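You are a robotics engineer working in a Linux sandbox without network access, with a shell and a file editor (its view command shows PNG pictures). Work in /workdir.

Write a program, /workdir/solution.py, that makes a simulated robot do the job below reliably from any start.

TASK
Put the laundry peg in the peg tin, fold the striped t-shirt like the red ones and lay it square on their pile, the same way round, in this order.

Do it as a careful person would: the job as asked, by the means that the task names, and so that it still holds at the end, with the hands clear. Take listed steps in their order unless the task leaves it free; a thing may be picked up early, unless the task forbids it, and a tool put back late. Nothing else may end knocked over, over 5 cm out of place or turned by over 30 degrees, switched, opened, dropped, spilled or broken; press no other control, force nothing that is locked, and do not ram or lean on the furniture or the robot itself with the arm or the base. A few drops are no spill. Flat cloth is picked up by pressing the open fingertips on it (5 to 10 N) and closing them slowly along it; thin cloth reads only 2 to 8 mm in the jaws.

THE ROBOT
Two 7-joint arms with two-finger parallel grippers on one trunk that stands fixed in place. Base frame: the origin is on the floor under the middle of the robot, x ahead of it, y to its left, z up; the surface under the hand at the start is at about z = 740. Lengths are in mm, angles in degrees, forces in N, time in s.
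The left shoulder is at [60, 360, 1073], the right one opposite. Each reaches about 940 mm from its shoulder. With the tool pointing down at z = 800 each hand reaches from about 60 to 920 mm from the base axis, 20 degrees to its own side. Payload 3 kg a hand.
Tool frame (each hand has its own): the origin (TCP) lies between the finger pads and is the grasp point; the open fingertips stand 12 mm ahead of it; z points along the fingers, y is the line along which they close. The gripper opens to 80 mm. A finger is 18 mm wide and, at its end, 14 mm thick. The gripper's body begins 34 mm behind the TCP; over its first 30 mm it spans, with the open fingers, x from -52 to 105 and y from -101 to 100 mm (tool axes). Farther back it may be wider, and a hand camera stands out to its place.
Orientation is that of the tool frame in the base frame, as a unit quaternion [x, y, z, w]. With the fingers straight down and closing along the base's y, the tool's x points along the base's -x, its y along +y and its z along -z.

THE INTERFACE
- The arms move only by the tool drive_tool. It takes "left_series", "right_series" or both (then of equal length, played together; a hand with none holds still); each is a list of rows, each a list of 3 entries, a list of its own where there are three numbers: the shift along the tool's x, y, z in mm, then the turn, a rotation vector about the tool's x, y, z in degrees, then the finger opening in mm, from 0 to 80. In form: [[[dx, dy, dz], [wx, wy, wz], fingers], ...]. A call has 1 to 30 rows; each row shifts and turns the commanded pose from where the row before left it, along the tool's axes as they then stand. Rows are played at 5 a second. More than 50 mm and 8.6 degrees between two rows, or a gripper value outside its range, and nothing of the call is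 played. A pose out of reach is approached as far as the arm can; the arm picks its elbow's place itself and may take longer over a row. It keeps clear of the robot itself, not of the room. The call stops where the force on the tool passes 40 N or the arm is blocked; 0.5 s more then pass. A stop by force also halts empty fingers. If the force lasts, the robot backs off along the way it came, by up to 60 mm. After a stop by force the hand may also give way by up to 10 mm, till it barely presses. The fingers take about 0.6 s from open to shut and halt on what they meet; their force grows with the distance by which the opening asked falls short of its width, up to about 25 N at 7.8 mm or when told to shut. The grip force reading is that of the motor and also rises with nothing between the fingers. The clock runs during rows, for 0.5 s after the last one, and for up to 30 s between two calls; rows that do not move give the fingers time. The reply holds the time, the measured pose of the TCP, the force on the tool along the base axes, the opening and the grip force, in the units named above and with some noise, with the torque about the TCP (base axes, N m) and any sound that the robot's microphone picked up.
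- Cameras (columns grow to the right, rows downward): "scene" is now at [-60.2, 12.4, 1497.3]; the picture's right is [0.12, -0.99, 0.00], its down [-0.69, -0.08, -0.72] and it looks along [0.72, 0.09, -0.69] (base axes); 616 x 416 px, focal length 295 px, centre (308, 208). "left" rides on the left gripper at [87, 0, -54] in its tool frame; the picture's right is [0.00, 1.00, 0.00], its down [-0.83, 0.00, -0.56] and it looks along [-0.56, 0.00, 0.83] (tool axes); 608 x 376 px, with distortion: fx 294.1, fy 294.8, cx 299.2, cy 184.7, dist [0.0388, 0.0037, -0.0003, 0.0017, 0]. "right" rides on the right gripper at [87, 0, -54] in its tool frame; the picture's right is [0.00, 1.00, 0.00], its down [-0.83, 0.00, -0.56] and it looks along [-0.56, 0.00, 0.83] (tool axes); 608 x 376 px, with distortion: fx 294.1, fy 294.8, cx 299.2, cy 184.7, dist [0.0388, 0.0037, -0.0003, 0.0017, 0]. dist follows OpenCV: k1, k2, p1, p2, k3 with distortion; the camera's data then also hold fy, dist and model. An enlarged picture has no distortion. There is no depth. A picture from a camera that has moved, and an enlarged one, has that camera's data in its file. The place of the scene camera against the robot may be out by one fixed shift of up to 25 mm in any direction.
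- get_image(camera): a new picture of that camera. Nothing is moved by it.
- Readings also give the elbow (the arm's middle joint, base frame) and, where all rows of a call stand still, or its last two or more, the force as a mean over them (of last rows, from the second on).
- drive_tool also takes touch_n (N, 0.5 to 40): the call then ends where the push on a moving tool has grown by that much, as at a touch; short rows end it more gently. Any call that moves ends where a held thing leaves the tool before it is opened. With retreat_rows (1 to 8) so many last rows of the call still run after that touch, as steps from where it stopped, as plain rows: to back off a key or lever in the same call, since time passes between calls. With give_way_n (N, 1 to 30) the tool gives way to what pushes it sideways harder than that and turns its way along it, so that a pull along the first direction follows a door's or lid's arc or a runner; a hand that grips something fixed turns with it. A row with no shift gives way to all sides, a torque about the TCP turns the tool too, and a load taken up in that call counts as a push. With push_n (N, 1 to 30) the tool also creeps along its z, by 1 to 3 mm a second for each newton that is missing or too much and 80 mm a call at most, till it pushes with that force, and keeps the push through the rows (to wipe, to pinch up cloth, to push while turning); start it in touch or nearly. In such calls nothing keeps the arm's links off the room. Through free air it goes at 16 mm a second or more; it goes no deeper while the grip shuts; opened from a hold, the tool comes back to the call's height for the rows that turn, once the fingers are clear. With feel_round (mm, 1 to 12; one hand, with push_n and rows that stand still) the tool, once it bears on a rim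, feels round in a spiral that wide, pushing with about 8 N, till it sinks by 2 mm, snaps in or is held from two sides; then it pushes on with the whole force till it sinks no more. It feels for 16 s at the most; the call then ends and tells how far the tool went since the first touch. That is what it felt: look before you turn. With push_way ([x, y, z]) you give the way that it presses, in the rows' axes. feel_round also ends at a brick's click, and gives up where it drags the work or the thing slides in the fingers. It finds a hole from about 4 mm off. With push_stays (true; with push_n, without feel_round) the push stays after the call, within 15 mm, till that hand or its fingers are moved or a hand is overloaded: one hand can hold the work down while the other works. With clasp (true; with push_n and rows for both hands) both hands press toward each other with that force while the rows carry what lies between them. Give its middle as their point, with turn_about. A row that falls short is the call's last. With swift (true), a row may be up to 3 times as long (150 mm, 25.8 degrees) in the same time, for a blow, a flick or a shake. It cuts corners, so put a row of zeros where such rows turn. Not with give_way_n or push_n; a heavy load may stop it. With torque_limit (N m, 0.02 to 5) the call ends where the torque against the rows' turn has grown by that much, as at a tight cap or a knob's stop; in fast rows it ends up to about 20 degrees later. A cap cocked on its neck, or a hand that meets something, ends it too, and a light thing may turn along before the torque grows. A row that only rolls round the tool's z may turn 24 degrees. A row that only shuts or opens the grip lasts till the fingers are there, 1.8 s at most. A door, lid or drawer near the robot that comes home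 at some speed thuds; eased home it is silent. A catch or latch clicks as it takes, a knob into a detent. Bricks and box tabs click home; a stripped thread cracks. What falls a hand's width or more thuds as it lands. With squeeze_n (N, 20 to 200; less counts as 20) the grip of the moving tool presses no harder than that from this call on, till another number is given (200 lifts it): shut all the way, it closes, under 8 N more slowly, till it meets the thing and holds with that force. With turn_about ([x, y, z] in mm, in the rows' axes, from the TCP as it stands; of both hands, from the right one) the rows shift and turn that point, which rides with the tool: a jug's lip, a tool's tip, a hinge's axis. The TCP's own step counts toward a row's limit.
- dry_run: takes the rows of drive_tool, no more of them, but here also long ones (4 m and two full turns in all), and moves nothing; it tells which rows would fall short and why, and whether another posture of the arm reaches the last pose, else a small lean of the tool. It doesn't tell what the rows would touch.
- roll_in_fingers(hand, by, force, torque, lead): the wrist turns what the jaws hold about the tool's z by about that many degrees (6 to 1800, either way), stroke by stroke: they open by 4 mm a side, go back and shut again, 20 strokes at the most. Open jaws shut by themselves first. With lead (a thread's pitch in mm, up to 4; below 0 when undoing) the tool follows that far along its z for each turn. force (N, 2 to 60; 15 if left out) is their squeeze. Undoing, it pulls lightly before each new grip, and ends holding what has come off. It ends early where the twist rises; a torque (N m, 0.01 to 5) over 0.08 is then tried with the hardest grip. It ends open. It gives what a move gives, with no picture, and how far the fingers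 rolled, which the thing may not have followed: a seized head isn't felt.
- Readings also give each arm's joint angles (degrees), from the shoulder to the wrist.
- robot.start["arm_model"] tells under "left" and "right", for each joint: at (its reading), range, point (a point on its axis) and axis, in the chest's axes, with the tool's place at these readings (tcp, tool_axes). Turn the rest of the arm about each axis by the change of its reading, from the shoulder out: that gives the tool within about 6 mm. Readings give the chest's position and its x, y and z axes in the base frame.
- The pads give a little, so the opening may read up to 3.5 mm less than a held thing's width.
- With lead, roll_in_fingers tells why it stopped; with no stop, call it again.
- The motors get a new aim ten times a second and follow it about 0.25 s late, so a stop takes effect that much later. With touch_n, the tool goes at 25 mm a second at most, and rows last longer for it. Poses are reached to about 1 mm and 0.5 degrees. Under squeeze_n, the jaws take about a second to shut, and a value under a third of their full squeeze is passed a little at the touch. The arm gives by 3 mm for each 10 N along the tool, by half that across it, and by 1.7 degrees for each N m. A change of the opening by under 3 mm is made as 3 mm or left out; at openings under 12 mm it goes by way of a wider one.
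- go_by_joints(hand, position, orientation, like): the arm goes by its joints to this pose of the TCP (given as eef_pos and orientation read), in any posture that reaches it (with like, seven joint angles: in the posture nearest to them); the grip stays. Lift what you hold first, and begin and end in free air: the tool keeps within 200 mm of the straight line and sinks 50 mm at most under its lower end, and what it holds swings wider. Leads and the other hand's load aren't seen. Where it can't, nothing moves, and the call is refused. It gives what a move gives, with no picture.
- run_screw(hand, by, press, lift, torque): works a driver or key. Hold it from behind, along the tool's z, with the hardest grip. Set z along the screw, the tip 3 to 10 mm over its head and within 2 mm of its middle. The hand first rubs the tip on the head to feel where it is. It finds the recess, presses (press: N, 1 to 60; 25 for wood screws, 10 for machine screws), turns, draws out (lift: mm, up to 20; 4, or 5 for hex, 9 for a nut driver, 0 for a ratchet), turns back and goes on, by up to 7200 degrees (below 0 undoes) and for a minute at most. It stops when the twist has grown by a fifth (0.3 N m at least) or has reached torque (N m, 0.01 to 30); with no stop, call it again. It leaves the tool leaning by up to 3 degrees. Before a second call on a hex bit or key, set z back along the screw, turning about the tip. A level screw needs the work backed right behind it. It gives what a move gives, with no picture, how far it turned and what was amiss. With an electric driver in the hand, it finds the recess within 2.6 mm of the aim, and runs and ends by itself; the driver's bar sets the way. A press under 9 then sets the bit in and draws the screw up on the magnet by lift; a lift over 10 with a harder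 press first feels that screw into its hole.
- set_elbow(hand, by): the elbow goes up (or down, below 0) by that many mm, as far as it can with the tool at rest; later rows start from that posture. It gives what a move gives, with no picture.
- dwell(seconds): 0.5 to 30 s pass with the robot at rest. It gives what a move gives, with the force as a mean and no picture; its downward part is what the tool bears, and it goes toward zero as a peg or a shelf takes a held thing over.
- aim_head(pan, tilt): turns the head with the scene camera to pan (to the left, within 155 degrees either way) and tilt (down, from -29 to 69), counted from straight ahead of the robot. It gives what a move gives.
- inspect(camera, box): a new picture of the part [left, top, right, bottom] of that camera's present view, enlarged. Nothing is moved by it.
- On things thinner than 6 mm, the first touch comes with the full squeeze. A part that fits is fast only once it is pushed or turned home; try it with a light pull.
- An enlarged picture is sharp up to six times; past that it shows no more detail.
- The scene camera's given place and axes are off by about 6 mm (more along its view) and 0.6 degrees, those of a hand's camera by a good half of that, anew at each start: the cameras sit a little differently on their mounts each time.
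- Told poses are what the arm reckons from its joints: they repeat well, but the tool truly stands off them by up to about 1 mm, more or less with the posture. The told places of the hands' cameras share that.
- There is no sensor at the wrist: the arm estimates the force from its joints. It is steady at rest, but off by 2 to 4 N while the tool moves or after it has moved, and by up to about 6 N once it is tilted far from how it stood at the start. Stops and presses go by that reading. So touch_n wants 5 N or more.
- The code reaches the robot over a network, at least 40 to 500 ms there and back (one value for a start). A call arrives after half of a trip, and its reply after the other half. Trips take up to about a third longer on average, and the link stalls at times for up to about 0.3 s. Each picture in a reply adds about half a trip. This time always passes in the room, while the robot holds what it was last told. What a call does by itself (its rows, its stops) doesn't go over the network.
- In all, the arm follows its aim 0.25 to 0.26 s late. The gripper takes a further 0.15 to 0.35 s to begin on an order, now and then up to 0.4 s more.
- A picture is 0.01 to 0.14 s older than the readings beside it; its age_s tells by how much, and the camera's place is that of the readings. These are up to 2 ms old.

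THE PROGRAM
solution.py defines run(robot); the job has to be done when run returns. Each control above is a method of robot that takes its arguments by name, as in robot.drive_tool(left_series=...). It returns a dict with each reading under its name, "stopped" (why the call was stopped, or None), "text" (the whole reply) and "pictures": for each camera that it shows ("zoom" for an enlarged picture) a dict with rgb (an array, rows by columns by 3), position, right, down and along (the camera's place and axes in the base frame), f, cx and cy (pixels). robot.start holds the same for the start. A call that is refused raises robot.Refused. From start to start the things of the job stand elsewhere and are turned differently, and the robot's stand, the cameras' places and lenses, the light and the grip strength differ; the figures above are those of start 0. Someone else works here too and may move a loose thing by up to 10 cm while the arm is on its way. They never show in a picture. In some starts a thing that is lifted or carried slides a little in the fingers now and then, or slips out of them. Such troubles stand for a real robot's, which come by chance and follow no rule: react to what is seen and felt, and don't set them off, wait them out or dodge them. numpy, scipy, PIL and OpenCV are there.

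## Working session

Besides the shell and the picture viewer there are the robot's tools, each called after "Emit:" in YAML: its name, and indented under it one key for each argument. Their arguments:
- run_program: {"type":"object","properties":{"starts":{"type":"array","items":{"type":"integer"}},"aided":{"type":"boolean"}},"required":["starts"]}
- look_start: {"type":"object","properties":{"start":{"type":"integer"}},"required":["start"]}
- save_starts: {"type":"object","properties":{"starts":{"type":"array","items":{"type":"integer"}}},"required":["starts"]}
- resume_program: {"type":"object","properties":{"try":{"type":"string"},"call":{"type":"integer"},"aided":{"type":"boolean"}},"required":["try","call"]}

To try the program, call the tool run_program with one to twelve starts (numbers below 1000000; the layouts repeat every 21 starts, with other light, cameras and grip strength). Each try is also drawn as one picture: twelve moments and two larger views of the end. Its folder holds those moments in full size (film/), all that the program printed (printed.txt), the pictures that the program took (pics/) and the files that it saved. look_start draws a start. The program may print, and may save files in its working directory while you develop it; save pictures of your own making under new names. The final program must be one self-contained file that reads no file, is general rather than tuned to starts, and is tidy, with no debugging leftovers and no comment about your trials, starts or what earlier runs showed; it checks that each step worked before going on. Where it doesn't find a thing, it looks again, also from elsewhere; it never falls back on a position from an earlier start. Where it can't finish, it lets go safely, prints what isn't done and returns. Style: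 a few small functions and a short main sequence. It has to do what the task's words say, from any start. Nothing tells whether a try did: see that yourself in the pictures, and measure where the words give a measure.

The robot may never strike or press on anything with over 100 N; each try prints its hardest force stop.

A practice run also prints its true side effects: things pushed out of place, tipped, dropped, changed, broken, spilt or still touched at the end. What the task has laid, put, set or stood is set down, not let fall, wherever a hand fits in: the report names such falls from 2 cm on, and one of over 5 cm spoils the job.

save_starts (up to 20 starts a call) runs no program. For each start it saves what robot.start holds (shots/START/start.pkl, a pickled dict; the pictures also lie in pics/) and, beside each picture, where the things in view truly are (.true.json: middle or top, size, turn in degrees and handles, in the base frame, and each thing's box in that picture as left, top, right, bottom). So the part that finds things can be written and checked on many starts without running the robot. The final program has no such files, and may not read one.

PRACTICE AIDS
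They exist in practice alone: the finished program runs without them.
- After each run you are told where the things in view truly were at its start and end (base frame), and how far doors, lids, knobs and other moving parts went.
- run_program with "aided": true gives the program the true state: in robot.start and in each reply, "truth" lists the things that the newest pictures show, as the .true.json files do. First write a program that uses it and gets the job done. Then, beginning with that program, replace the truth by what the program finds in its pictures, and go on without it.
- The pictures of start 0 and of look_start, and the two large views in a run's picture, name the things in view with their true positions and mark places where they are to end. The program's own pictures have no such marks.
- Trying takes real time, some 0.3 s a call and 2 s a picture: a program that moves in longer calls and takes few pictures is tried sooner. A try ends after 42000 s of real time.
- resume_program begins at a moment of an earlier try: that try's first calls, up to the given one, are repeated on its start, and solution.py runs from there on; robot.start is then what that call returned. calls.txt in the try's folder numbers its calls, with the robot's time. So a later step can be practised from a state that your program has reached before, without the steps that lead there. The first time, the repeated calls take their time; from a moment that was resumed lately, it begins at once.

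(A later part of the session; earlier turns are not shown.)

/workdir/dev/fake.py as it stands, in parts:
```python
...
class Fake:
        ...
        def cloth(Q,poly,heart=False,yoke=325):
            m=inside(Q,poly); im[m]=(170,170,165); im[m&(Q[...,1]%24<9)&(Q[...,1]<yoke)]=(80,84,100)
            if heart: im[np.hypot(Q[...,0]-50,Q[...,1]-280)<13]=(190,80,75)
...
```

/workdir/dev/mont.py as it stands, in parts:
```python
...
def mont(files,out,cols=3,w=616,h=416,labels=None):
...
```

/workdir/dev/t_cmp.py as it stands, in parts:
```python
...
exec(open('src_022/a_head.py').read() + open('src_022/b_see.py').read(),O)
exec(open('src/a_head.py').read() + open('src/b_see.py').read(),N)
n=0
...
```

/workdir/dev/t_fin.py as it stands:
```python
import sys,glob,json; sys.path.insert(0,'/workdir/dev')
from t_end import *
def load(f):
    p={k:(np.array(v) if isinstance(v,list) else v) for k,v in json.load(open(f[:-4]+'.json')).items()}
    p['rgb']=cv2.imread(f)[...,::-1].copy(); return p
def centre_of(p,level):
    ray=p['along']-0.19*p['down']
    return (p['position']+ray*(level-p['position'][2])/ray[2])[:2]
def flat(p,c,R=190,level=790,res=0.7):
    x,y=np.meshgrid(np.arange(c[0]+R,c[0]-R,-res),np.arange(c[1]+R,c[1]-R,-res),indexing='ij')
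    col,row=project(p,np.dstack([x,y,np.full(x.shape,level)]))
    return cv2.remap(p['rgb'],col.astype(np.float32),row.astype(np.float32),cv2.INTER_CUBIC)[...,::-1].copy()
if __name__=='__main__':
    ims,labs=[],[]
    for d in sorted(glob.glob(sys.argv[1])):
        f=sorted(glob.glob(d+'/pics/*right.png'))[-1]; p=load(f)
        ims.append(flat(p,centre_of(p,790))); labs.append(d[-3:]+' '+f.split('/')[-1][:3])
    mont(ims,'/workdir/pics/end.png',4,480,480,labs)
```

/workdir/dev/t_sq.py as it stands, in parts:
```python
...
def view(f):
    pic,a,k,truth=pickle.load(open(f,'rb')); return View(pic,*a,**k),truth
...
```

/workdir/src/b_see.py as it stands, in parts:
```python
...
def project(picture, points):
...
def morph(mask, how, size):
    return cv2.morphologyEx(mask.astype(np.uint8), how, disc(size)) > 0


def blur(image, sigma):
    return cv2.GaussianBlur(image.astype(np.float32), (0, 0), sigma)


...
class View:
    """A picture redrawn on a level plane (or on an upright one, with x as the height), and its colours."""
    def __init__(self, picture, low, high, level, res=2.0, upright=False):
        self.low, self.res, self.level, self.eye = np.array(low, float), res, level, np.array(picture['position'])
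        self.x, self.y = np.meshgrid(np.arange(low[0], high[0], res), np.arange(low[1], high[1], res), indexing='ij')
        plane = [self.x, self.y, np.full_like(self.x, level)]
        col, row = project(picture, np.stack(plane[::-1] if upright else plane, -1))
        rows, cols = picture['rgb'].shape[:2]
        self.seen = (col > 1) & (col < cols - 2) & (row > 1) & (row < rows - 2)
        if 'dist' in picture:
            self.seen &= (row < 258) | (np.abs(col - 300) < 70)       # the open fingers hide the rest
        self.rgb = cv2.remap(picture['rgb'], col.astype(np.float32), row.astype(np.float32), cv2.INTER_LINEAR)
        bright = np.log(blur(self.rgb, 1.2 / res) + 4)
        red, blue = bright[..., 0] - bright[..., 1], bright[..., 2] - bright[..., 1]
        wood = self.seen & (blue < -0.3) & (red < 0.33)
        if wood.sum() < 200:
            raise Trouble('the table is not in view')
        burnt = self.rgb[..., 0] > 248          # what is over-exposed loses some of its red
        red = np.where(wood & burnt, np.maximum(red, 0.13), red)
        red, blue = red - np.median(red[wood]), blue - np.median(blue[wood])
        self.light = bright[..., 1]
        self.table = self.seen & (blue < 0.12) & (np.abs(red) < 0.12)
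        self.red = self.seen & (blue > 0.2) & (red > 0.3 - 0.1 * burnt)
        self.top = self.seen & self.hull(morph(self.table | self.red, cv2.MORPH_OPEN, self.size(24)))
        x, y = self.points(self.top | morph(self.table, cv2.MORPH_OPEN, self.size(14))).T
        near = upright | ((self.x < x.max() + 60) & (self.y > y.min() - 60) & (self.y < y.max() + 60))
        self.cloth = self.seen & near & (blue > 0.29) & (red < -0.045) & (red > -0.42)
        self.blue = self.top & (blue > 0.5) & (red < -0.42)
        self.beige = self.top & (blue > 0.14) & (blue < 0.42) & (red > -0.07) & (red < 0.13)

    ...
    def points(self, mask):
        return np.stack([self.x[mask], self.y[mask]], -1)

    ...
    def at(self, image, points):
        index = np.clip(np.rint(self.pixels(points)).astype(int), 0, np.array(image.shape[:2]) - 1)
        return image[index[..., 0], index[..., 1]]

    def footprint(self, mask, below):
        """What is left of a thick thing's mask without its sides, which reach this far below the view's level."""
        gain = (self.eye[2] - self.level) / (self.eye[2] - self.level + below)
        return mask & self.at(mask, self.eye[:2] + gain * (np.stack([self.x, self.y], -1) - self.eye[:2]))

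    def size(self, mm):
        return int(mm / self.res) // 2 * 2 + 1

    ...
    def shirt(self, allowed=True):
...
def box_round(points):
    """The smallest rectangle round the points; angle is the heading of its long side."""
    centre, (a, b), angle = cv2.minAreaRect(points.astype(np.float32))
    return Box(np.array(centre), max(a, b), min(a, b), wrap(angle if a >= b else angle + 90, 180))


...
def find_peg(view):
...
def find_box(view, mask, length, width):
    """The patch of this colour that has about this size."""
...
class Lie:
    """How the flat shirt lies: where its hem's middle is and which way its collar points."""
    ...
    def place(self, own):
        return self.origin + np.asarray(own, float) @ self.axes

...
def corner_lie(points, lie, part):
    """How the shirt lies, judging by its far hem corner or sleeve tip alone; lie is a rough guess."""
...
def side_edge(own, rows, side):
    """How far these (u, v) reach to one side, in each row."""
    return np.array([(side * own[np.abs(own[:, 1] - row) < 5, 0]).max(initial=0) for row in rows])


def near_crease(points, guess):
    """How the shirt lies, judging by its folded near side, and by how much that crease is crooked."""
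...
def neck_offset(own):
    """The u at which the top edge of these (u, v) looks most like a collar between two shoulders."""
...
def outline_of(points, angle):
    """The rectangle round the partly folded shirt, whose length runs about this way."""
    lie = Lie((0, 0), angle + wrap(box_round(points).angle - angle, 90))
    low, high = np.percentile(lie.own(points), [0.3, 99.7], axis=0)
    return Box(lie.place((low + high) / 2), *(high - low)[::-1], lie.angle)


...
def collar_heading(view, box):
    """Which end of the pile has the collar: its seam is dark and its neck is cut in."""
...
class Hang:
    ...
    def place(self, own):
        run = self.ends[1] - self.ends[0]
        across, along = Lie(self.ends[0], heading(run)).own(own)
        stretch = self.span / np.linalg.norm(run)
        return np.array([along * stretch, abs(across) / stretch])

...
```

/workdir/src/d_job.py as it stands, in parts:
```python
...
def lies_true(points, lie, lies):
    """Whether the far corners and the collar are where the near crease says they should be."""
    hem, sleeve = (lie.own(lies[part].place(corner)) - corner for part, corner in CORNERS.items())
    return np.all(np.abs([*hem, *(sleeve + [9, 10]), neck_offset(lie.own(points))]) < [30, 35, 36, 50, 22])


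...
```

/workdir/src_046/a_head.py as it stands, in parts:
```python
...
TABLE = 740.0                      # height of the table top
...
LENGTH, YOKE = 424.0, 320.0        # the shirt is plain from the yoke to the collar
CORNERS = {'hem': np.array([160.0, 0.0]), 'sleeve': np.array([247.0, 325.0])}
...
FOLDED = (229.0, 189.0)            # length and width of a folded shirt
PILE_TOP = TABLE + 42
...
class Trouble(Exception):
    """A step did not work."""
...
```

Emit:
save_starts:
  starts: [3000,3001,3002,3003,3004,3005,3006,3007,3008,3009,3010,3011,3012,3013,3014,3015,3016,3017,3018,3019]

```text
shots/3000: start.pkl, pics/000_scene.true.json, pics/000_right.true.json, pics/000_left.true.json
shots/3001: start.pkl, pics/000_scene.true.json, pics/000_right.true.json, pics/000_left.true.json
shots/3002: start.pkl, pics/000_scene.true.json, pics/000_right.true.json, pics/000_left.true.json
shots/3003: start.pkl, pics/000_scene.true.json, pics/000_right.true.json, pics/000_left.true.json
shots/3004: start.pkl, pics/000_scene.true.json, pics/000_right.true.json, pics/000_left.true.json
shots/3005: start.pkl, pics/000_scene.true.json, pics/000_right.true.json, pics/000_left.true.json
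shots/3006: start.pkl, pics/000_scene.true.json, pics/000_right.true.json, pics/000_left.true.json
shots/3007: start.pkl, pics/000_scene.true.json, pics/000_right.true.json, pics/000_left.true.json
shots/3008: start.pkl, pics/000_scene.true.json, pics/000_right.true.json, pics/000_left.true.json
shots/3009: start.pkl, pics/000_scene.true.json, pics/000_right.true.json, pics/000_left.true.json
shots/3010: start.pkl, pics/000_scene.true.json, pics/000_right.true.json, pics/000_left.true.json
shots/3011: start.pkl, pics/000_scene.true.json, pics/000_right.true.json, pics/000_left.true.json
shots/3012: start.pkl, pics/000_scene.true.json, pics/000_right.true.json, pics/000_left.true.json
shots/3013: start.pkl, pics/000_scene.true.json, pics/000_right.true.json, pics/000_left.true.json
shots/3014: start.pkl, pics/000_scene.true.json, pics/000_right.true.json, pics/000_left.true.json
shots/3015: start.pkl, pics/000_scene.true.json, pics/000_right.true.json, pics/000_left.true.json
shots/3016: start.pkl, pics/000_scene.true.json, pics/000_right.true.json, pics/000_left.true.json
shots/3017: start.pkl, pics/000_scene.true.json, pics/000_right.true.json, pics/000_left.true.json
shots/3018: start.pkl, pics/000_scene.true.json, pics/000_right.true.json, pics/000_left.true.json
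shots/3019: start.pkl, pics/000_scene.true.json, pics/000_right.true.json, pics/000_left.true.json
```

```bash
cd /workdir; python3 - <<'E'
def sub(f,a,b):
    s=open(f).read(); assert s.count(a)==1,(f,a,s.count(a)); open(f,'w').write(s.replace(a,b))
B='src/b_see.py'
sub(B,'''        wood = self.seen & (blue < -0.3) & (red < 0.33)
        if wood.sum() < 200:
            raise Trouble('the table is not in view')
''','''        if self.seen.sum() < 1000:
            raise Trouble('the table is not in view')
        wood = self.seen & (blue < np.percentile(blue[self.seen], 5) + 0.25)      # the yellowest, under any colour cast
        wood &= red < np.median(red[wood]) + 0.19
''')
E
cat > dev/t_wood.py <<'E'
import sys,glob,json; sys.path.insert(0,'/workdir/dev')
from t_fin import *
O={}; exec(''.join(open(f'/workdir/src_046/{n}.py').read() for n in ('a_head','b_see')),O)
def args(f,p):
    if 'zoom' in f:
        if p['rgb'].shape[1]/p['f']*295>300: return ((440,-800),(1080,620),TABLE+15,2.5),{}
        return ((TABLE,-420),(TABLE+455,300),664,2.5),{'upright':True}
    c=centre_of(p,750); return ((c-[260,300],c+[260,300],TABLE+10,2.0),{})
def diff(a,b): return max((getattr(a,k)^getattr(b,k)).sum()/max(getattr(a,k).sum(),1500) for k in('cloth','red','table','blue','top'))
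D=[];C={}
F=[f for f in sorted(glob.glob('runs/04[056]_*/pics/*.png')) if '/000_' not in f and 'scene' not in f]
for i,f in enumerate(F):
    if i%2: continue
    p=load(f); a,k=args(f,p)
    try: old=O['View'](p,*a,**k)
    except O['Trouble']: old=None
    try: new=View(p,*a,**k)
    except Trouble: new=None
    if old is None or new is None: print(f,old is not None,new is not None); continue
    D.append((diff(old,new),f))
    if i%24==0:
        for g in ((1.2,.92,.76),(.8,1,1.28),(.85,1.1,.85),(1.1,.88,1.1)):
            q=dict(p,rgb=np.clip(p['rgb']*np.array(g),0,255).astype(np.uint8))
            try: v=View(q,*a,**k); d=diff(new,v)
            except Trouble: d=9
            C.setdefault(g,[]).append(d)
D.sort(); print(len(D),'old/new differ: median %.4f p99 %.3f'%(D[len(D)//2][0],D[int(len(D)*.99)][0])); print([(round(d,2),f[5:]) for d,f in D[-6:]])
for g,d in C.items(): print(g,len(d),np.percentile(d,[50,90,100]).round(2))
for f in ('030_right','035_right'):
    p=load(f'runs/046_start271/pics/{f}.png'); c=centre_of(p,774); v=View(p,c-[260,280],c+[260,280],TABLE+34)
    b=find_box(v,v.footprint(v.red,24),*FOLDED); print(b,collar_heading(v,b),v.cloth.sum(),v.table.mean().round(2))
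p=load('runs/046_start271/pics/000_right.png'); v=View(p,(480,-450),(1000,300),TABLE+12); print(find_peg(v),box_round(v.points(v.shirt())))
E
time python3 dev/t_wood.py
```

```text
runs/046_start271/pics/035_right.png False True
540 old/new differ: median 0.0001 p99 0.004
[(np.float64(0.0), '045_start264/pics/025_zoom.png'), (np.float64(0.01), '040_start251/pics/022_left.png'), (np.float64(0.01), '045_start263/pics/036_left.png'), (np.float64(0.01), '045_start267/pics/039_left.png'), (np.float64(0.01), '040_start243/pics/025_zoom.png'), (np.float64(0.01), '046_start260/pics/025_zoom.png')]
(1.2, 0.92, 0.76) 46 [0.01 0.03 0.04]
(0.8, 1, 1.28) 46 [0.01 0.02 0.04]
(0.85, 1.1, 0.85) 46 [0.01 0.02 0.05]
(1.1, 0.88, 1.1) 46 [0.01 0.02 0.06]
Box(centre=array([ 705.44055176, -263.97180176]), length=221.99996948242188, width=179.99996948242188, angle=0.0) 0.0 14 0.54
Box(centre=array([ 704.32324219, -262.07028198]), length=222.0, width=180.00001525878906, angle=0.0) 0.0 19 0.54
Box(centre=array([656.96038818, -69.6039505 ]), length=83.18510437011719, width=15.721587181091309, angle=5.7105937004089355) Box(centre=array([754.24163818, 136.35946655]), length=229.62229919433594, width=169.24440002441406, angle=-89.21517539024353)
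real	0m30.386s
user	0m29.453s
sys	0m0.827s
```

```bash
cd /workdir; cat > dev/t_neck.py <<'E'
import sys,glob,json; sys.path.insert(0,'/workdir/dev')
from t_fin import *
def neck(own,half):
    top, across = own[own[:, 1] > YOKE, ::-1], np.arange(-half, half+2, 4.0)
    shape = np.interp(np.abs(across), [0, 30, 45, 147], [416, 418, 424, 385])
    def misfit(shift):
        gaps = side_edge(top, across + shift, 1) - shape
        return np.abs(gaps - np.polyval(np.polyfit(across, gaps, 1), across)).mean()
    return min(range(-40, 41, 4), key=misfit)
def seam(view,mask,box):
    lie=Lie(box.centre,box.angle)
    dark=np.maximum(0,blur(view.light,7)-blur(view.light,1.5))*morph(mask,cv2.MORPH_ERODE,view.size(8))
    u=np.arange(-36,37,3.); best=[]
    for s in range(-44,45,2):
        best.append((max(view.at(dark,lie.place(np.stack([u+s,box.length/2-d+0.017*u*u+t*u],-1))).mean() for d in range(26,50,2) for t in(-.2,-.1,0,.1,.2)),s))
    return max(best)[1]
ims,labs=[],[]
for d in sorted(glob.glob('runs/04[056]_*')):
    if d[-3:] in('243','247','271'): continue
    F=[f for f in sorted(glob.glob(d+'/pics/*right.png'))]
    for f in F[-2:-1]:
        p=load(f); c=centre_of(p,796); view=View(p,c-[260,280],c+[260,280],PILE_TOP+14,2.0)
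        mask=view.footprint(view.shirt(),12); pts=view.points(mask); pk=outline_of(pts,10); lie=Lie(pk.centre,pk.angle)
        own=lie.own(pts)+[0,LENGTH-pk.length/2]
        r=[neck(own,h) for h in(48,56,70)]+[seam(view,mask,pk)]
        print(d[-3:],r)
        R=150; v,u=np.meshgrid(np.arange(R,-20,-.8),np.arange(-R+20,R-20,.8),indexing='ij'); col,row=project(p,np.dstack([lie.place(np.stack([u,v],-1)),np.full(u.shape,796)]))
        im=cv2.remap(p['rgb'],col.astype(np.float32),row.astype(np.float32),cv2.INTER_CUBIC)[...,::-1].copy()
        for x,colr,y in((0,(0,255,255),200),(r[1],(0,0,255),40),(r[3],(0,200,0),110)): cv2.line(im,(int((R-20+x)/.8),y-35),(int((R-20+x)/.8),y),colr,2)
        ims.append(im); labs.append(d[-3:]+' '+str(r[1])+' '+str(r[3]))
mont(ims,'/workdir/pics/m.png',6,325,212,labs)
E
python3 dev/t_neck.py
```

```text
234 [-32, -8, -16, -10]
235 [-4, -4, -12, 0]
238 [4, 0, -4, 4]
239 [20, 8, 8, 30]
241 [-8, -8, -8, -4]
242 [16, 20, -4, 16]
246 [8, -4, 0, 10]
248 [4, 0, 0, 2]
250 [-4, -16, -8, 2]
251 [-12, -20, 0, 4]
263 [8, 4, -4, 8]
264 [4, -20, -8, -2]
265 [-16, -20, -8, -6]
266 [12, 12, 0, 10]
267 [16, -8, 4, 0]
268 [8, 0, 4, 14]
257 [20, 20, 16, 34]
258 [12, -8, 8, 22]
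260 [16, 16, 4, 10]
269 [36, 0, -8, 36]
273 [4, 4, 8, 26]
```

View /workdir/pics/m.png

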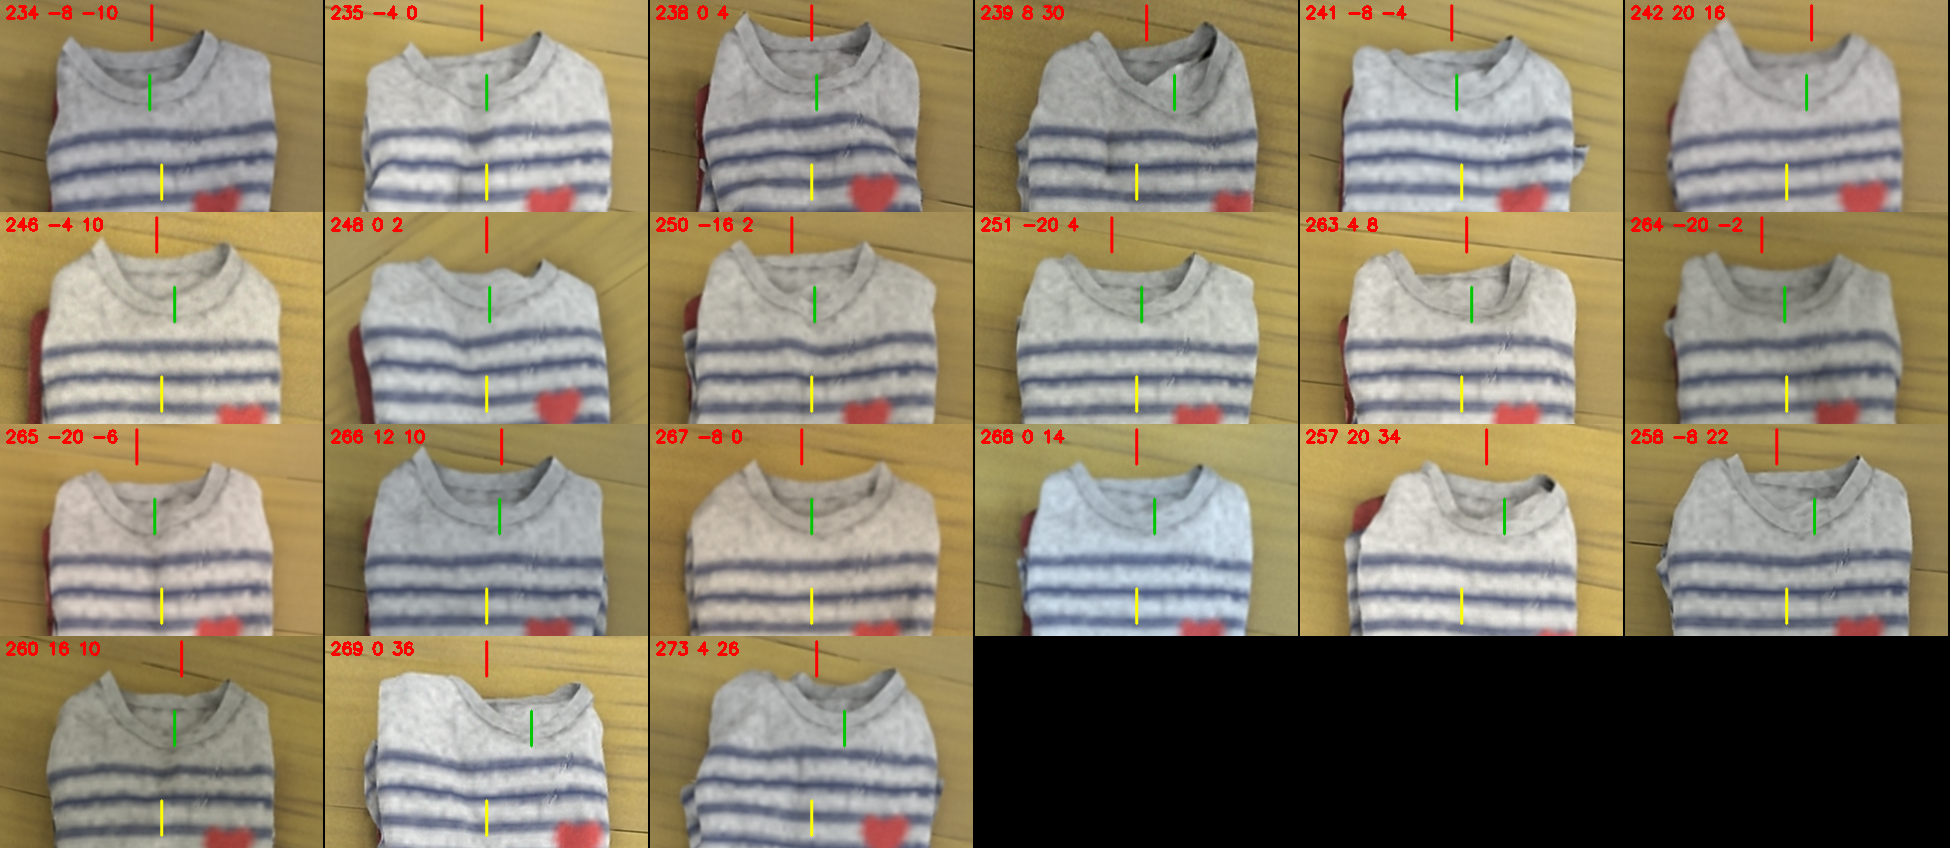

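```bash
cd /workdir; cat > dev/t_bias.py <<'E'
import sys,glob,json; sys.path.insert(0,'/workdir/dev')
from t_fin import *
rows=[]
for d in sorted(glob.glob('runs/04[056]_*')):
    F=sorted(glob.glob(d+'/pics/*.png'))
    for i,f in enumerate(F[:-1]):
        if i<10 or 'zoom' in f or 'zoom' not in F[i-1]: continue
        p=load(f)
        if abs(p['position'][2]-1270)>8 or 'zoom' in F[i+1]: continue      # the lay-down that was accepted
        try:
            c=centre_of(p,745); view=View(p,c-[318,400],c+[318,400],TABLE+5); pts=view.points(view.shirt())
        except Trouble: continue
        y0,y1=np.percentile(pts[:,1],[.5,99.5])
        if y1-y0<380: continue
        guess=Lie((np.percentile(pts[:,0],2)+90,y0),90); lies={k:corner_lie(pts,guess,k) for k in CORNERS}
        lie,cr=near_crease(pts,guess)
        hem,sl=(lie.own(lies[k].place(c))-c for k,c in CORNERS.items()); n=neck_offset(lie.own(pts))
        if lies_true(pts,lie,lies): rows.append([hem[0],sl[0],n]); print(d[-3:],f[-14:-4],np.round([hem[0],sl[0],n]))
print(len(rows),np.mean(rows,0).round(1),np.std(rows,0).round(1))
E
python3 dev/t_bias.py
```

```text
234 /158_right [-12.   1.  -4.]
234 /273_right [-15.  -0.  12.]
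235 /146_right [ 3. -7.  8.]
238 /131_right [-23.  -7.   8.]
239 /383_right [-16. -33.  -4.]
241 /149_right [ 6. -2. 12.]
242 /297_right [ -8. -11.   0.]
243 /137_right [ 0. -9. -4.]
243 /509_right [-29.   1.   4.]
246 /145_right [-11.  -7.   8.]
246 /287_right [-17. -10.   4.]
247 /198_right [ 2. -4. -4.]
247 /393_right [-10. -21.   8.]
248 /194_right [-14.  -6.   8.]
248 /354_right [-10. -11.  -4.]
250 /129_right [-2. -9.  0.]
251 /108_right [-9. -7.  4.]
263 /139_right [10.  7. 12.]
264 /112_right [-10.   1.  12.]
265 /152_right [10. -4.  0.]
266 /132_right [-18.  -8.   4.]
267 /190_right [-7. -2. -4.]
268 /112_right [-1. -8. -4.]
257 /175_right [-19. -33. -20.]
258 /123_right [-7. -9. -4.]
260 /114_right [  9. -17. -12.]
269 /149_right [  3. -21. -20.]
273 /120_right [-27.   8.  20.]
273 /194_right [-17. -16.   4.]
273 /331_right [  6. -19.   4.]
30 [-7.7 -8.8  1.6] [10.7  9.6  8.9]
```

```bash
cd /workdir; wc -l src/*.py solution.py; cat dev/build.sh; cat src/a_head.py src/b_see.py
```

```text
    63 src/a_head.py
   355 src/b_see.py
   216 src/c_move.py
   714 src/d_job.py
  1347 solution.py
  2695 total
#!/bin/bash
# usage: build.sh [final | extra.py]
cd /workdir
if [ "$1" = final ]; then cat src/[a-z]_*.py > solution.py; else cat src/[a-z]_*.py dev/names.py $1 dev/wrap.py > solution.py; fi
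python3 -m py_compile solution.py
"""Put the peg in the tin, then fold the striped t-shirt and lay it on the pile of red ones.

Lengths are in mm and angles in degrees, in the robot's base frame. Places on the shirt are
given as (u, v): u across from its centre line, v from the hem toward the collar. The shirt is
folded lying across the table with its collar to the left, so u grows away from the robot.
"""
from collections import namedtuple

import cv2
import numpy as np
from scipy.spatial.transform import Rotation

TABLE = 740.0                      # height of the table top
TIPS = 12.0                        # the fingertips stand this far ahead of the TCP
SIDE = {'left': 1, 'right': -1}
OTHER = {'left': 'right', 'right': 'left'}
CAMERA = np.array([87.0, 0.0, -54.0])
HALF_OUTLINE = [(0, 0), (160, 0), (158, 252), (203, 246), (247, 325), (147, 385), (45, 424), (0, 412)]
OUTLINE = np.array(HALF_OUTLINE + [(-u, v) for u, v in HALF_OUTLINE[-2:0:-1]], float)
LENGTH, YOKE = 424.0, 320.0        # the shirt is plain from the yoke to the collar
CORNERS = {'hem': np.array([160.0, 0.0]), 'sleeve': np.array([247.0, 325.0])}
POINTING = {'hem': np.array([0.707, -0.707]), 'sleeve': np.array([0.975, 0.222])}
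FOLDED = (229.0, 189.0)            # length and width of a folded shirt
PILE_TOP = TABLE + 42
TIN, TIN_RIM = (125.0, 85.0), TABLE + 33
GRIPS = {'hem': np.array([137.0, 18.0]), 'sleeve': np.array([175.0, 348.0])}      # where one side is held
PARTS = {'left': 'sleeve', 'right': 'hem'}
CREASE = 90.0                      # the u at which the sides are folded in
APART = 150.0                      # how near to each other the hands can work
ELBOW_UP = [-26, -35, 0, 150, 0, 60, -26]              # joint angles: the usual posture of an arm,
WRIST_CLEAR = [-3, -38, -22, 148, -14, 69, -14]        # and one from which the right wrist keeps clear of the left
MISFIT = 0.43                      # a picture of the hanging shirt that is explained worse isn't trusted
PATIENCE = 1100.0                  # seconds after which nothing is begun anew


class Trouble(Exception):
    """A step did not work."""


class Slip(Trouble):
    """A hand that should hold something is empty."""


class Miss(Slip):
    """A pinch took no cloth."""


def unit(v):
    return np.asarray(v, float) / (np.linalg.norm(v) + 1e-9)


def heading(v):
    return np.degrees(np.arctan2(v[1], v[0]))


def way(angle):
    return np.array([np.cos(np.radians(angle)), np.sin(np.radians(angle))])


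def wrap(angle, period=360):
    return (angle + period / 2) % period - period / 2


# ---------------------------------------------------------------- seeing

def project(picture, points):
    d = np.asarray(points, float) - picture['position']
    depth = np.maximum(d @ picture['along'], 1.0)
    x, y = d @ picture['right'] / depth, d @ picture['down'] / depth
    if 'dist' in picture:
        k1, k2, p1, p2, _ = picture['dist']
        r2 = x * x + y * y
        gain = 1 + k1 * r2 + k2 * r2 * r2
        x, y = (x * gain + 2 * p1 * x * y + p2 * (r2 + 2 * x * x),
                y * gain + p1 * (r2 + 2 * y * y) + 2 * p2 * x * y)
    return picture['cx'] + picture['f'] * x, picture['cy'] + picture.get('fy', picture['f']) * y


def disc(size):
    return cv2.getStructuringElement(cv2.MORPH_ELLIPSE, (size, size))


def morph(mask, how, size):
    return cv2.morphologyEx(mask.astype(np.uint8), how, disc(size)) > 0


def blur(image, sigma):
    return cv2.GaussianBlur(image.astype(np.float32), (0, 0), sigma)


def distance_to(view, mask):
    return np.minimum(cv2.distanceTransform((~mask).astype(np.uint8), cv2.DIST_L2, 3), 9999) * view.res


class View:
    """A picture redrawn on a level plane (or on an upright one, with x as the height), and its colours."""

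    def __init__(self, picture, low, high, level, res=2.0, upright=False):
        self.low, self.res, self.level, self.eye = np.array(low, float), res, level, np.array(picture['position'])
        self.x, self.y = np.meshgrid(np.arange(low[0], high[0], res), np.arange(low[1], high[1], res), indexing='ij')
        plane = [self.x, self.y, np.full_like(self.x, level)]
        col, row = project(picture, np.stack(plane[::-1] if upright else plane, -1))
        rows, cols = picture['rgb'].shape[:2]
        self.seen = (col > 1) & (col < cols - 2) & (row > 1) & (row < rows - 2)
        if 'dist' in picture:
            self.seen &= (row < 258) | (np.abs(col - 300) < 70)       # the open fingers hide the rest
        self.rgb = cv2.remap(picture['rgb'], col.astype(np.float32), row.astype(np.float32), cv2.INTER_LINEAR)
        bright = np.log(blur(self.rgb, 1.2 / res) + 4)
        red, blue = bright[..., 0] - bright[..., 1], bright[..., 2] - bright[..., 1]
        if self.seen.sum() < 1000:
            raise Trouble('the table is not in view')
        wood = self.seen & (blue < np.percentile(blue[self.seen], 5) + 0.25)      # the yellowest, under any colour cast
        wood &= red < np.median(red[wood]) + 0.19
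        burnt = self.rgb[..., 0] > 248          # what is over-exposed loses some of its red
        red = np.where(wood & burnt, np.maximum(red, 0.13), red)
        red, blue = red - np.median(red[wood]), blue - np.median(blue[wood])
        self.light = bright[..., 1]
        self.table = self.seen & (blue < 0.12) & (np.abs(red) < 0.12)
        self.red = self.seen & (blue > 0.2) & (red > 0.3 - 0.1 * burnt)
        self.top = self.seen & self.hull(morph(self.table | self.red, cv2.MORPH_OPEN, self.size(24)))
        x, y = self.points(self.top | morph(self.table, cv2.MORPH_OPEN, self.size(14))).T
        near = upright | ((self.x < x.max() + 60) & (self.y > y.min() - 60) & (self.y < y.max() + 60))
        self.cloth = self.seen & near & (blue > 0.29) & (red < -0.045) & (red > -0.42)
        self.blue = self.top & (blue > 0.5) & (red < -0.42)
        self.beige = self.top & (blue > 0.14) & (blue < 0.42) & (red > -0.07) & (red < 0.13)

    def hull(self, mask):
        corners = [cv2.findNonZero(blob.astype(np.uint8)) for blob in self.blobs(mask, 6000)]
        if not corners:
            raise Trouble('the table is not in view')
        return cv2.fillConvexPoly(np.zeros(mask.shape, np.uint8), cv2.convexHull(np.vstack(corners)), 1) > 0

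    def points(self, mask):
        return np.stack([self.x[mask], self.y[mask]], -1)

    def pixels(self, points):
        return (np.asarray(points) - self.low) / self.res

    def at(self, image, points):
        index = np.clip(np.rint(self.pixels(points)).astype(int), 0, np.array(image.shape[:2]) - 1)
        return image[index[..., 0], index[..., 1]]

    def footprint(self, mask, below):
        """What is left of a thick thing's mask without its sides, which reach this far below the view's level."""
        gain = (self.eye[2] - self.level) / (self.eye[2] - self.level + below)
        return mask & self.at(mask, self.eye[:2] + gain * (np.stack([self.x, self.y], -1) - self.eye[:2]))

    def size(self, mm):
        return int(mm / self.res) // 2 * 2 + 1

    def blobs(self, mask, least):
        """The mask's connected parts of at least this area, the largest first, with their holes filled."""
        contours, _ = cv2.findContours(mask.astype(np.uint8), cv2.RETR_EXTERNAL, cv2.CHAIN_APPROX_SIMPLE)
        contours = sorted(contours, key=cv2.contourArea, reverse=True)
        return [cv2.drawContours(np.zeros(mask.shape, np.uint8), [c], -1, 1, -1) > 0
                for c in contours if cv2.contourArea(c) * self.res ** 2 >= least]

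    def shirt(self, allowed=True):
        mask = self.cloth & allowed & ~morph(self.blue, cv2.MORPH_DILATE, self.size(8))
        mask = morph(morph(mask, cv2.MORPH_CLOSE, self.size(6)), cv2.MORPH_OPEN, self.size(10))
        stripes = np.abs(self.stripes(mask)) > 0.5
        found = [b for b in self.blobs(mask, 1500) if (b & stripes).sum() > 0.15 * b.sum()]
        if not found:
            raise Trouble('the striped t-shirt is not in view')
        return found[0]

    def stripes(self, mask):
        """Per pixel a complex number: 0 on plain cloth, else of size 1 at twice the heading across the stripes."""
        inner = morph(mask, cv2.MORPH_ERODE, self.size(10))
        along_x, along_y = np.gradient(blur(self.light, 2 / self.res), self.res)
        twice = inner * (along_x + 1j * along_y) ** 2
        sigma = 9 / self.res
        mean = (blur(twice.real, sigma) + 1j * blur(twice.imag, sigma)) / (blur(inner, sigma) + 0.05)
        return mask * mean / np.maximum(np.abs(mean), 0.0008)


Box = namedtuple('Box', 'centre length width angle')


def box_round(points):
    """The smallest rectangle round the points; angle is the heading of its long side."""
    centre, (a, b), angle = cv2.minAreaRect(points.astype(np.float32))
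    return Box(np.array(centre), max(a, b), min(a, b), wrap(angle if a >= b else angle + 90, 180))


def larger_things(view):
    return morph(view.cloth & ~view.beige, cv2.MORPH_OPEN, view.size(14)) | view.red | view.blue


def find_peg(view):
    mask = view.beige & ~morph(larger_things(view) | ~view.top, cv2.MORPH_DILATE, view.size(8))
    mask = morph(morph(mask, cv2.MORPH_CLOSE, view.size(7)), cv2.MORPH_OPEN, view.size(7))
    for blob in view.blobs(mask, 400):
        box = box_round(view.points(blob))
        rim = morph(blob, cv2.MORPH_DILATE, view.size(24)) & ~morph(blob, cv2.MORPH_DILATE, view.size(10))
        if 55 < box.length < 115 and box.width < 42 and view.table[rim & view.top].mean() > 0.5:
            return box
    return None


def find_box(view, mask, length, width):
    """The patch of this colour that has about this size."""
    for blob in view.blobs(morph(mask, cv2.MORPH_CLOSE, view.size(8)), 0.5 * length * width):
        box = box_round(view.points(blob))
        if box.length < length + 90 and box.width < width + 90:
            return box
    return None


def find_edge(view):
    """How far ahead the table begins."""
    return float(np.percentile([view.x[column.argmax(), 0] for column in view.top.T if column.any()], 30))


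class Lie:
    """How the flat shirt lies: where its hem's middle is and which way its collar points."""

    def __init__(self, origin, angle):
        self.origin, self.angle = np.array(origin, float), angle
        self.axes = np.array([way(angle - 90), way(angle)])

    def place(self, own):
        return self.origin + np.asarray(own, float) @ self.axes

    def own(self, points):
        return (np.asarray(points) - self.origin) @ self.axes.T


def along_outline(corners, step=6.0):
    """Points along a chain of corners, and the unit normals there."""
    points, normals = [], []
    for a, b in zip(corners, corners[1:]):
        a, b = np.array(a, float), np.array(b, float)
        for share in np.arange(step / 2, np.linalg.norm(b - a), step):
            points.append(a + share * unit(b - a))
            normals.append(unit([b[1] - a[1], a[0] - b[0]]))
    return np.array(points), np.array(normals)


def rim_of(view, mask):
    """The mask's outline, where it is really seen against something else."""
    hidden = morph(~view.top, cv2.MORPH_DILATE, 5)
    return mask & ~morph(mask, cv2.MORPH_ERODE, 3) & ~hidden


def corner_lie(points, lie, part):
    """How the shirt lies, judging by its far hem corner or sleeve tip alone; lie is a rough guess."""
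    out = POINTING[part] @ lie.axes
    tip = points[np.argmax(points @ out)]
    inner = points[np.linalg.norm(points - tip, axis=1) < 70].mean(0)
    angle = lie.angle + np.clip(wrap(heading(tip - inner) - heading(out)), -25, 25)
    return Lie(tip + 3 * out - Lie((0, 0), angle).place(CORNERS[part]), angle)


def flatness(view, mask, lies):
    """How much of the far half's outline is where it should be, going by its two corners."""
    own = np.array(list(CORNERS.values()))
    seen = np.array([lies[part].place(corner) for part, corner in zip(CORNERS, own)])
    angle = 90 + heading(seen[1] - seen[0]) - heading(own[1] - own[0])
    lie = Lie(seen.mean(0) - Lie((0, 0), angle).place(own.mean(0)), wrap(angle))
    outline = lie.place(along_outline(HALF_OUTLINE[:-1])[0])
    return np.mean(view.at(distance_to(view, rim_of(view, mask)), outline) < 14)


def side_edge(own, rows, side):
    """How far these (u, v) reach to one side, in each row."""
    return np.array([(side * own[np.abs(own[:, 1] - row) < 5, 0]).max(initial=0) for row in rows])


def near_crease(points, guess):
    """How the shirt lies, judging by its folded near side, and by how much that crease is crooked."""
    rows = np.arange(40, 390, 20)
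    edge = side_edge(guess.own(points), rows, -1)
    line = np.polyfit(rows, edge, 1)
    hem, collar = (guess.place([CREASE + 3 - np.polyval(line, row), row]) for row in (0, LENGTH))
    lie = Lie(hem, heading(collar - hem))
    u, v = lie.own(points).T
    start = np.percentile(v[u < 20], 0.7)
    return Lie(lie.place([0, start]), lie.angle), np.abs(np.polyval(line, rows) - edge).max()


def neck_offset(own):
    """The u at which the top edge of these (u, v) looks most like a collar between two shoulders."""
    top, across = own[own[:, 1] > YOKE, ::-1], np.arange(-70, 72, 4.0)
    shape = np.interp(np.abs(across), [0, 30, 45, 147], [416, 418, 424, 385])

    def misfit(shift):
        gaps = side_edge(top, across + shift, 1) - shape
        return np.abs(gaps - np.polyval(np.polyfit(across, gaps, 1), across)).mean()
    return min(range(-40, 41, 4), key=misfit)


def outline_of(points, angle):
    """The rectangle round the partly folded shirt, whose length runs about this way."""
    lie = Lie((0, 0), angle + wrap(box_round(points).angle - angle, 90))
    low, high = np.percentile(lie.own(points), [0.3, 99.7], axis=0)
    return Box(lie.place((low + high) / 2), *(high - low)[::-1], lie.angle)


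def middle_at(points, box, row):
    """The point halfway across the partly folded shirt, this far along from the middle of its outline."""
    lie = Lie(box.centre, box.angle)
    u, v = lie.own(points).T
    return lie.place([np.percentile(u[np.abs(v - row) < 40], [2, 98]).mean(), row])


def bulge(points, box):
    """The most by which a part of the folded shirt sticks out of one of its sides."""
    own, rows = Lie(box.centre, box.angle).own(points), np.arange(15 - box.length / 2, box.length / 2 - 25, 8)
    return max(edge.max() - np.median(edge) for edge in (side_edge(own, rows, side) for side in (1, -1)))


def sticking_out(own):
    """Where these (u, v) stick out most at the pile's sides: the side, the row, how far they reach and how far they should."""
    rows, found = np.arange(-100, 105, 10), []
    for side in (1, -1):
        edge = side_edge(own, rows, side)
        weights = np.maximum(edge - edge.max() + 8, 0) * (np.abs(rows - rows[edge.argmax()]) < 45)
        line = np.clip(np.percentile(edge, 30), FOLDED[1] / 2 - 14, FOLDED[1] / 2 + 8)
        found.append((side, np.clip(np.average(rows, weights=weights), -80, 80), edge.max(), line))
    return max(found, key=lambda spot: 1.3 * spot[2] - spot[3])


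def collar_heading(view, box):
    """Which end of the pile has the collar: its seam is dark and its neck is cut in."""
    u, v = Lie(box.centre, box.angle).own(np.stack([view.x, view.y], -1)).transpose(2, 0, 1)
    dark = np.maximum(0, blur(view.light, 7) - blur(view.light, 1))
    signs = [dark[(np.abs(u) < 40) & (np.abs(end * v - 58) < 24)].mean()
             + 0.02 * np.mean(~view.red[(np.abs(u) < 30) & (np.abs(end * v - box.length / 2 + 8) < 5)]) for end in (1, -1)]
    return wrap(box.angle + 180 * (signs[1] > signs[0]))


def overhang(packet, pile):
    """The most by which a corner of the folded shirt's outline is off the pile's edges."""
    signs = np.array([(1, 1), (1, -1), (-1, 1), (-1, -1)]) / 2
    corners = Lie(packet.centre, packet.angle).place(signs * [packet.width, packet.length])
    return np.abs(Lie(pile.centre, pile.angle).own(corners) - signs * FOLDED[::-1]).max()


def lies_within(points, pile, off, out):
    """Whether the folded shirt is less than off from the pile's edges and size, with nothing sticking out as far as out."""
    packet = outline_of(points, pile.angle)
    return max(overhang(packet, pile), *np.abs(np.subtract(packet[1:3], FOLDED))) < off and bulge(points, packet) < out


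def shows_heart(view, mask):
    return any(blob.sum() * view.res ** 2 < 2500 for blob in view.blobs(view.red & mask, 100))


def farthest_tip(points, direction, inset=40, near=None):
    """A place to pinch just inside the part that reaches farthest in this direction, near a given place if any."""
    reach = points @ unit(direction)
    if near is not None:
        gaps = points - near
        reach -= 0.008 * (gaps @ way(heading(direction) + 90)) ** 2 + 999 * (np.linalg.norm(gaps, axis=1) > 110)
    return points[np.linalg.norm(points - points[np.argmax(reach)], axis=1) < inset].mean(0)


def pattern_at(own):
    """What the shirt has at these (u, v): 0 nothing, 1 stripes, 2 plain cloth."""
    pattern = cv2.fillPoly(np.zeros((400, 400), np.uint8), [np.rint(OUTLINE[:, ::-1] / 5 + 200).astype(np.int32)], 1)
    index = np.clip(np.rint(own / 5 + 200).astype(int), 0, 399)
    return pattern[index[..., 0], index[..., 1]] * (1 + (own[..., 1] > YOKE))


class Hang:
    """The shirt as it hangs taut between the hands, doubled over the line from one grip to the other.

    Places on it are (s, d): s from the left hand toward the right one, d down from that line.
    """

    def __init__(self, view, left, span):
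        mask, self.span = view.shirt(), span
        self.grid = np.stack(np.meshgrid(np.arange(10, span, 14.0), np.arange(40, 450, 14.0)), -1).reshape(-1, 2)
        pixels = left[[2, 1]] - self.grid[:, ::-1]
        self.stripes = view.at(view.stripes(mask), pixels)
        self.filled = view.at(mask, pixels)
        self.seen = self.filled & (view.at(view.top, pixels) | (np.abs(self.stripes) > 0.6))      # the wall is plain too
        self.front = shows_heart(view, mask)
        rim, normals = along_outline(np.vstack([OUTLINE, OUTLINE[:1]]), 25)
        spots = np.vstack([rim - 12 * normals, (rim - 55 * normals)[::2]])
        pairs = np.array([(a, b) for a in spots[spots[:, 0] > 0] for b in spots])
        nudges = (np.indices((3, 3, 3, 3)).reshape(4, -1).T - 1).reshape(-1, 2, 2)
        for step in (12, 6, 0):
            pairs = pairs[np.abs(np.linalg.norm(pairs[:, 0] - pairs[:, 1], axis=1) - min(0.93 * span, 490)) < 35]
            misfits = self.misfits(pairs)
            pairs = (pairs[np.argsort(misfits)[:5], None] + step * nudges).reshape(-1, 2, 2)
        self.misfit, self.ends = misfits.min(), pairs[0]
        self.grips = dict(zip(SIDE, self.ends))
        self.depth = self.grid[self.seen, 1].max(initial=0)

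    def own(self, ends, places, side):
        """The (u, v) that hang at these places, on one side of the line."""
        start, run = ends[..., 0, None, :], ends[..., 1, None, :] - ends[..., 0, None, :]
        across = side * run[..., ::-1] * [1, -1] * self.span / (run ** 2).sum(-1, keepdims=True)
        return start + places[:, :1] / self.span * run + places[:, 1:] * across

    def misfits(self, pairs):
        """For each pair of grips, the share of the picture that it doesn't explain."""
        kinds, costs = [], []
        for side in (1, -1):
            kinds.append(pattern_at(self.own(pairs, self.grid, side)))
            run = (pairs[:, 1] - pairs[:, 0]) @ [-side, 1j]
            expected = (kinds[-1] == 1) * (run / np.abs(run))[:, None] ** 2
            costs.append(np.where(self.filled, 0.5 * np.abs(self.stripes - expected), 0.7))
        totals = [np.where(kinds[a] > 0, costs[a], np.where(kinds[b] > 0, costs[b], self.seen)).sum(1)
                  for a, b in ((0, 1), (1, 0))]
        return np.minimum(*totals) / max(self.seen.sum(), 1)

    def place(self, own):
        run = self.ends[1] - self.ends[0]
        across, along = Lie(self.ends[0], heading(run)).own(own)
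        stretch = self.span / np.linalg.norm(run)
        return np.array([along * stretch, abs(across) / stretch])

    def layers(self, places):
        return sum((pattern_at(self.own(self.ends, places, side)) > 0).astype(int) for side in (1, -1))
```

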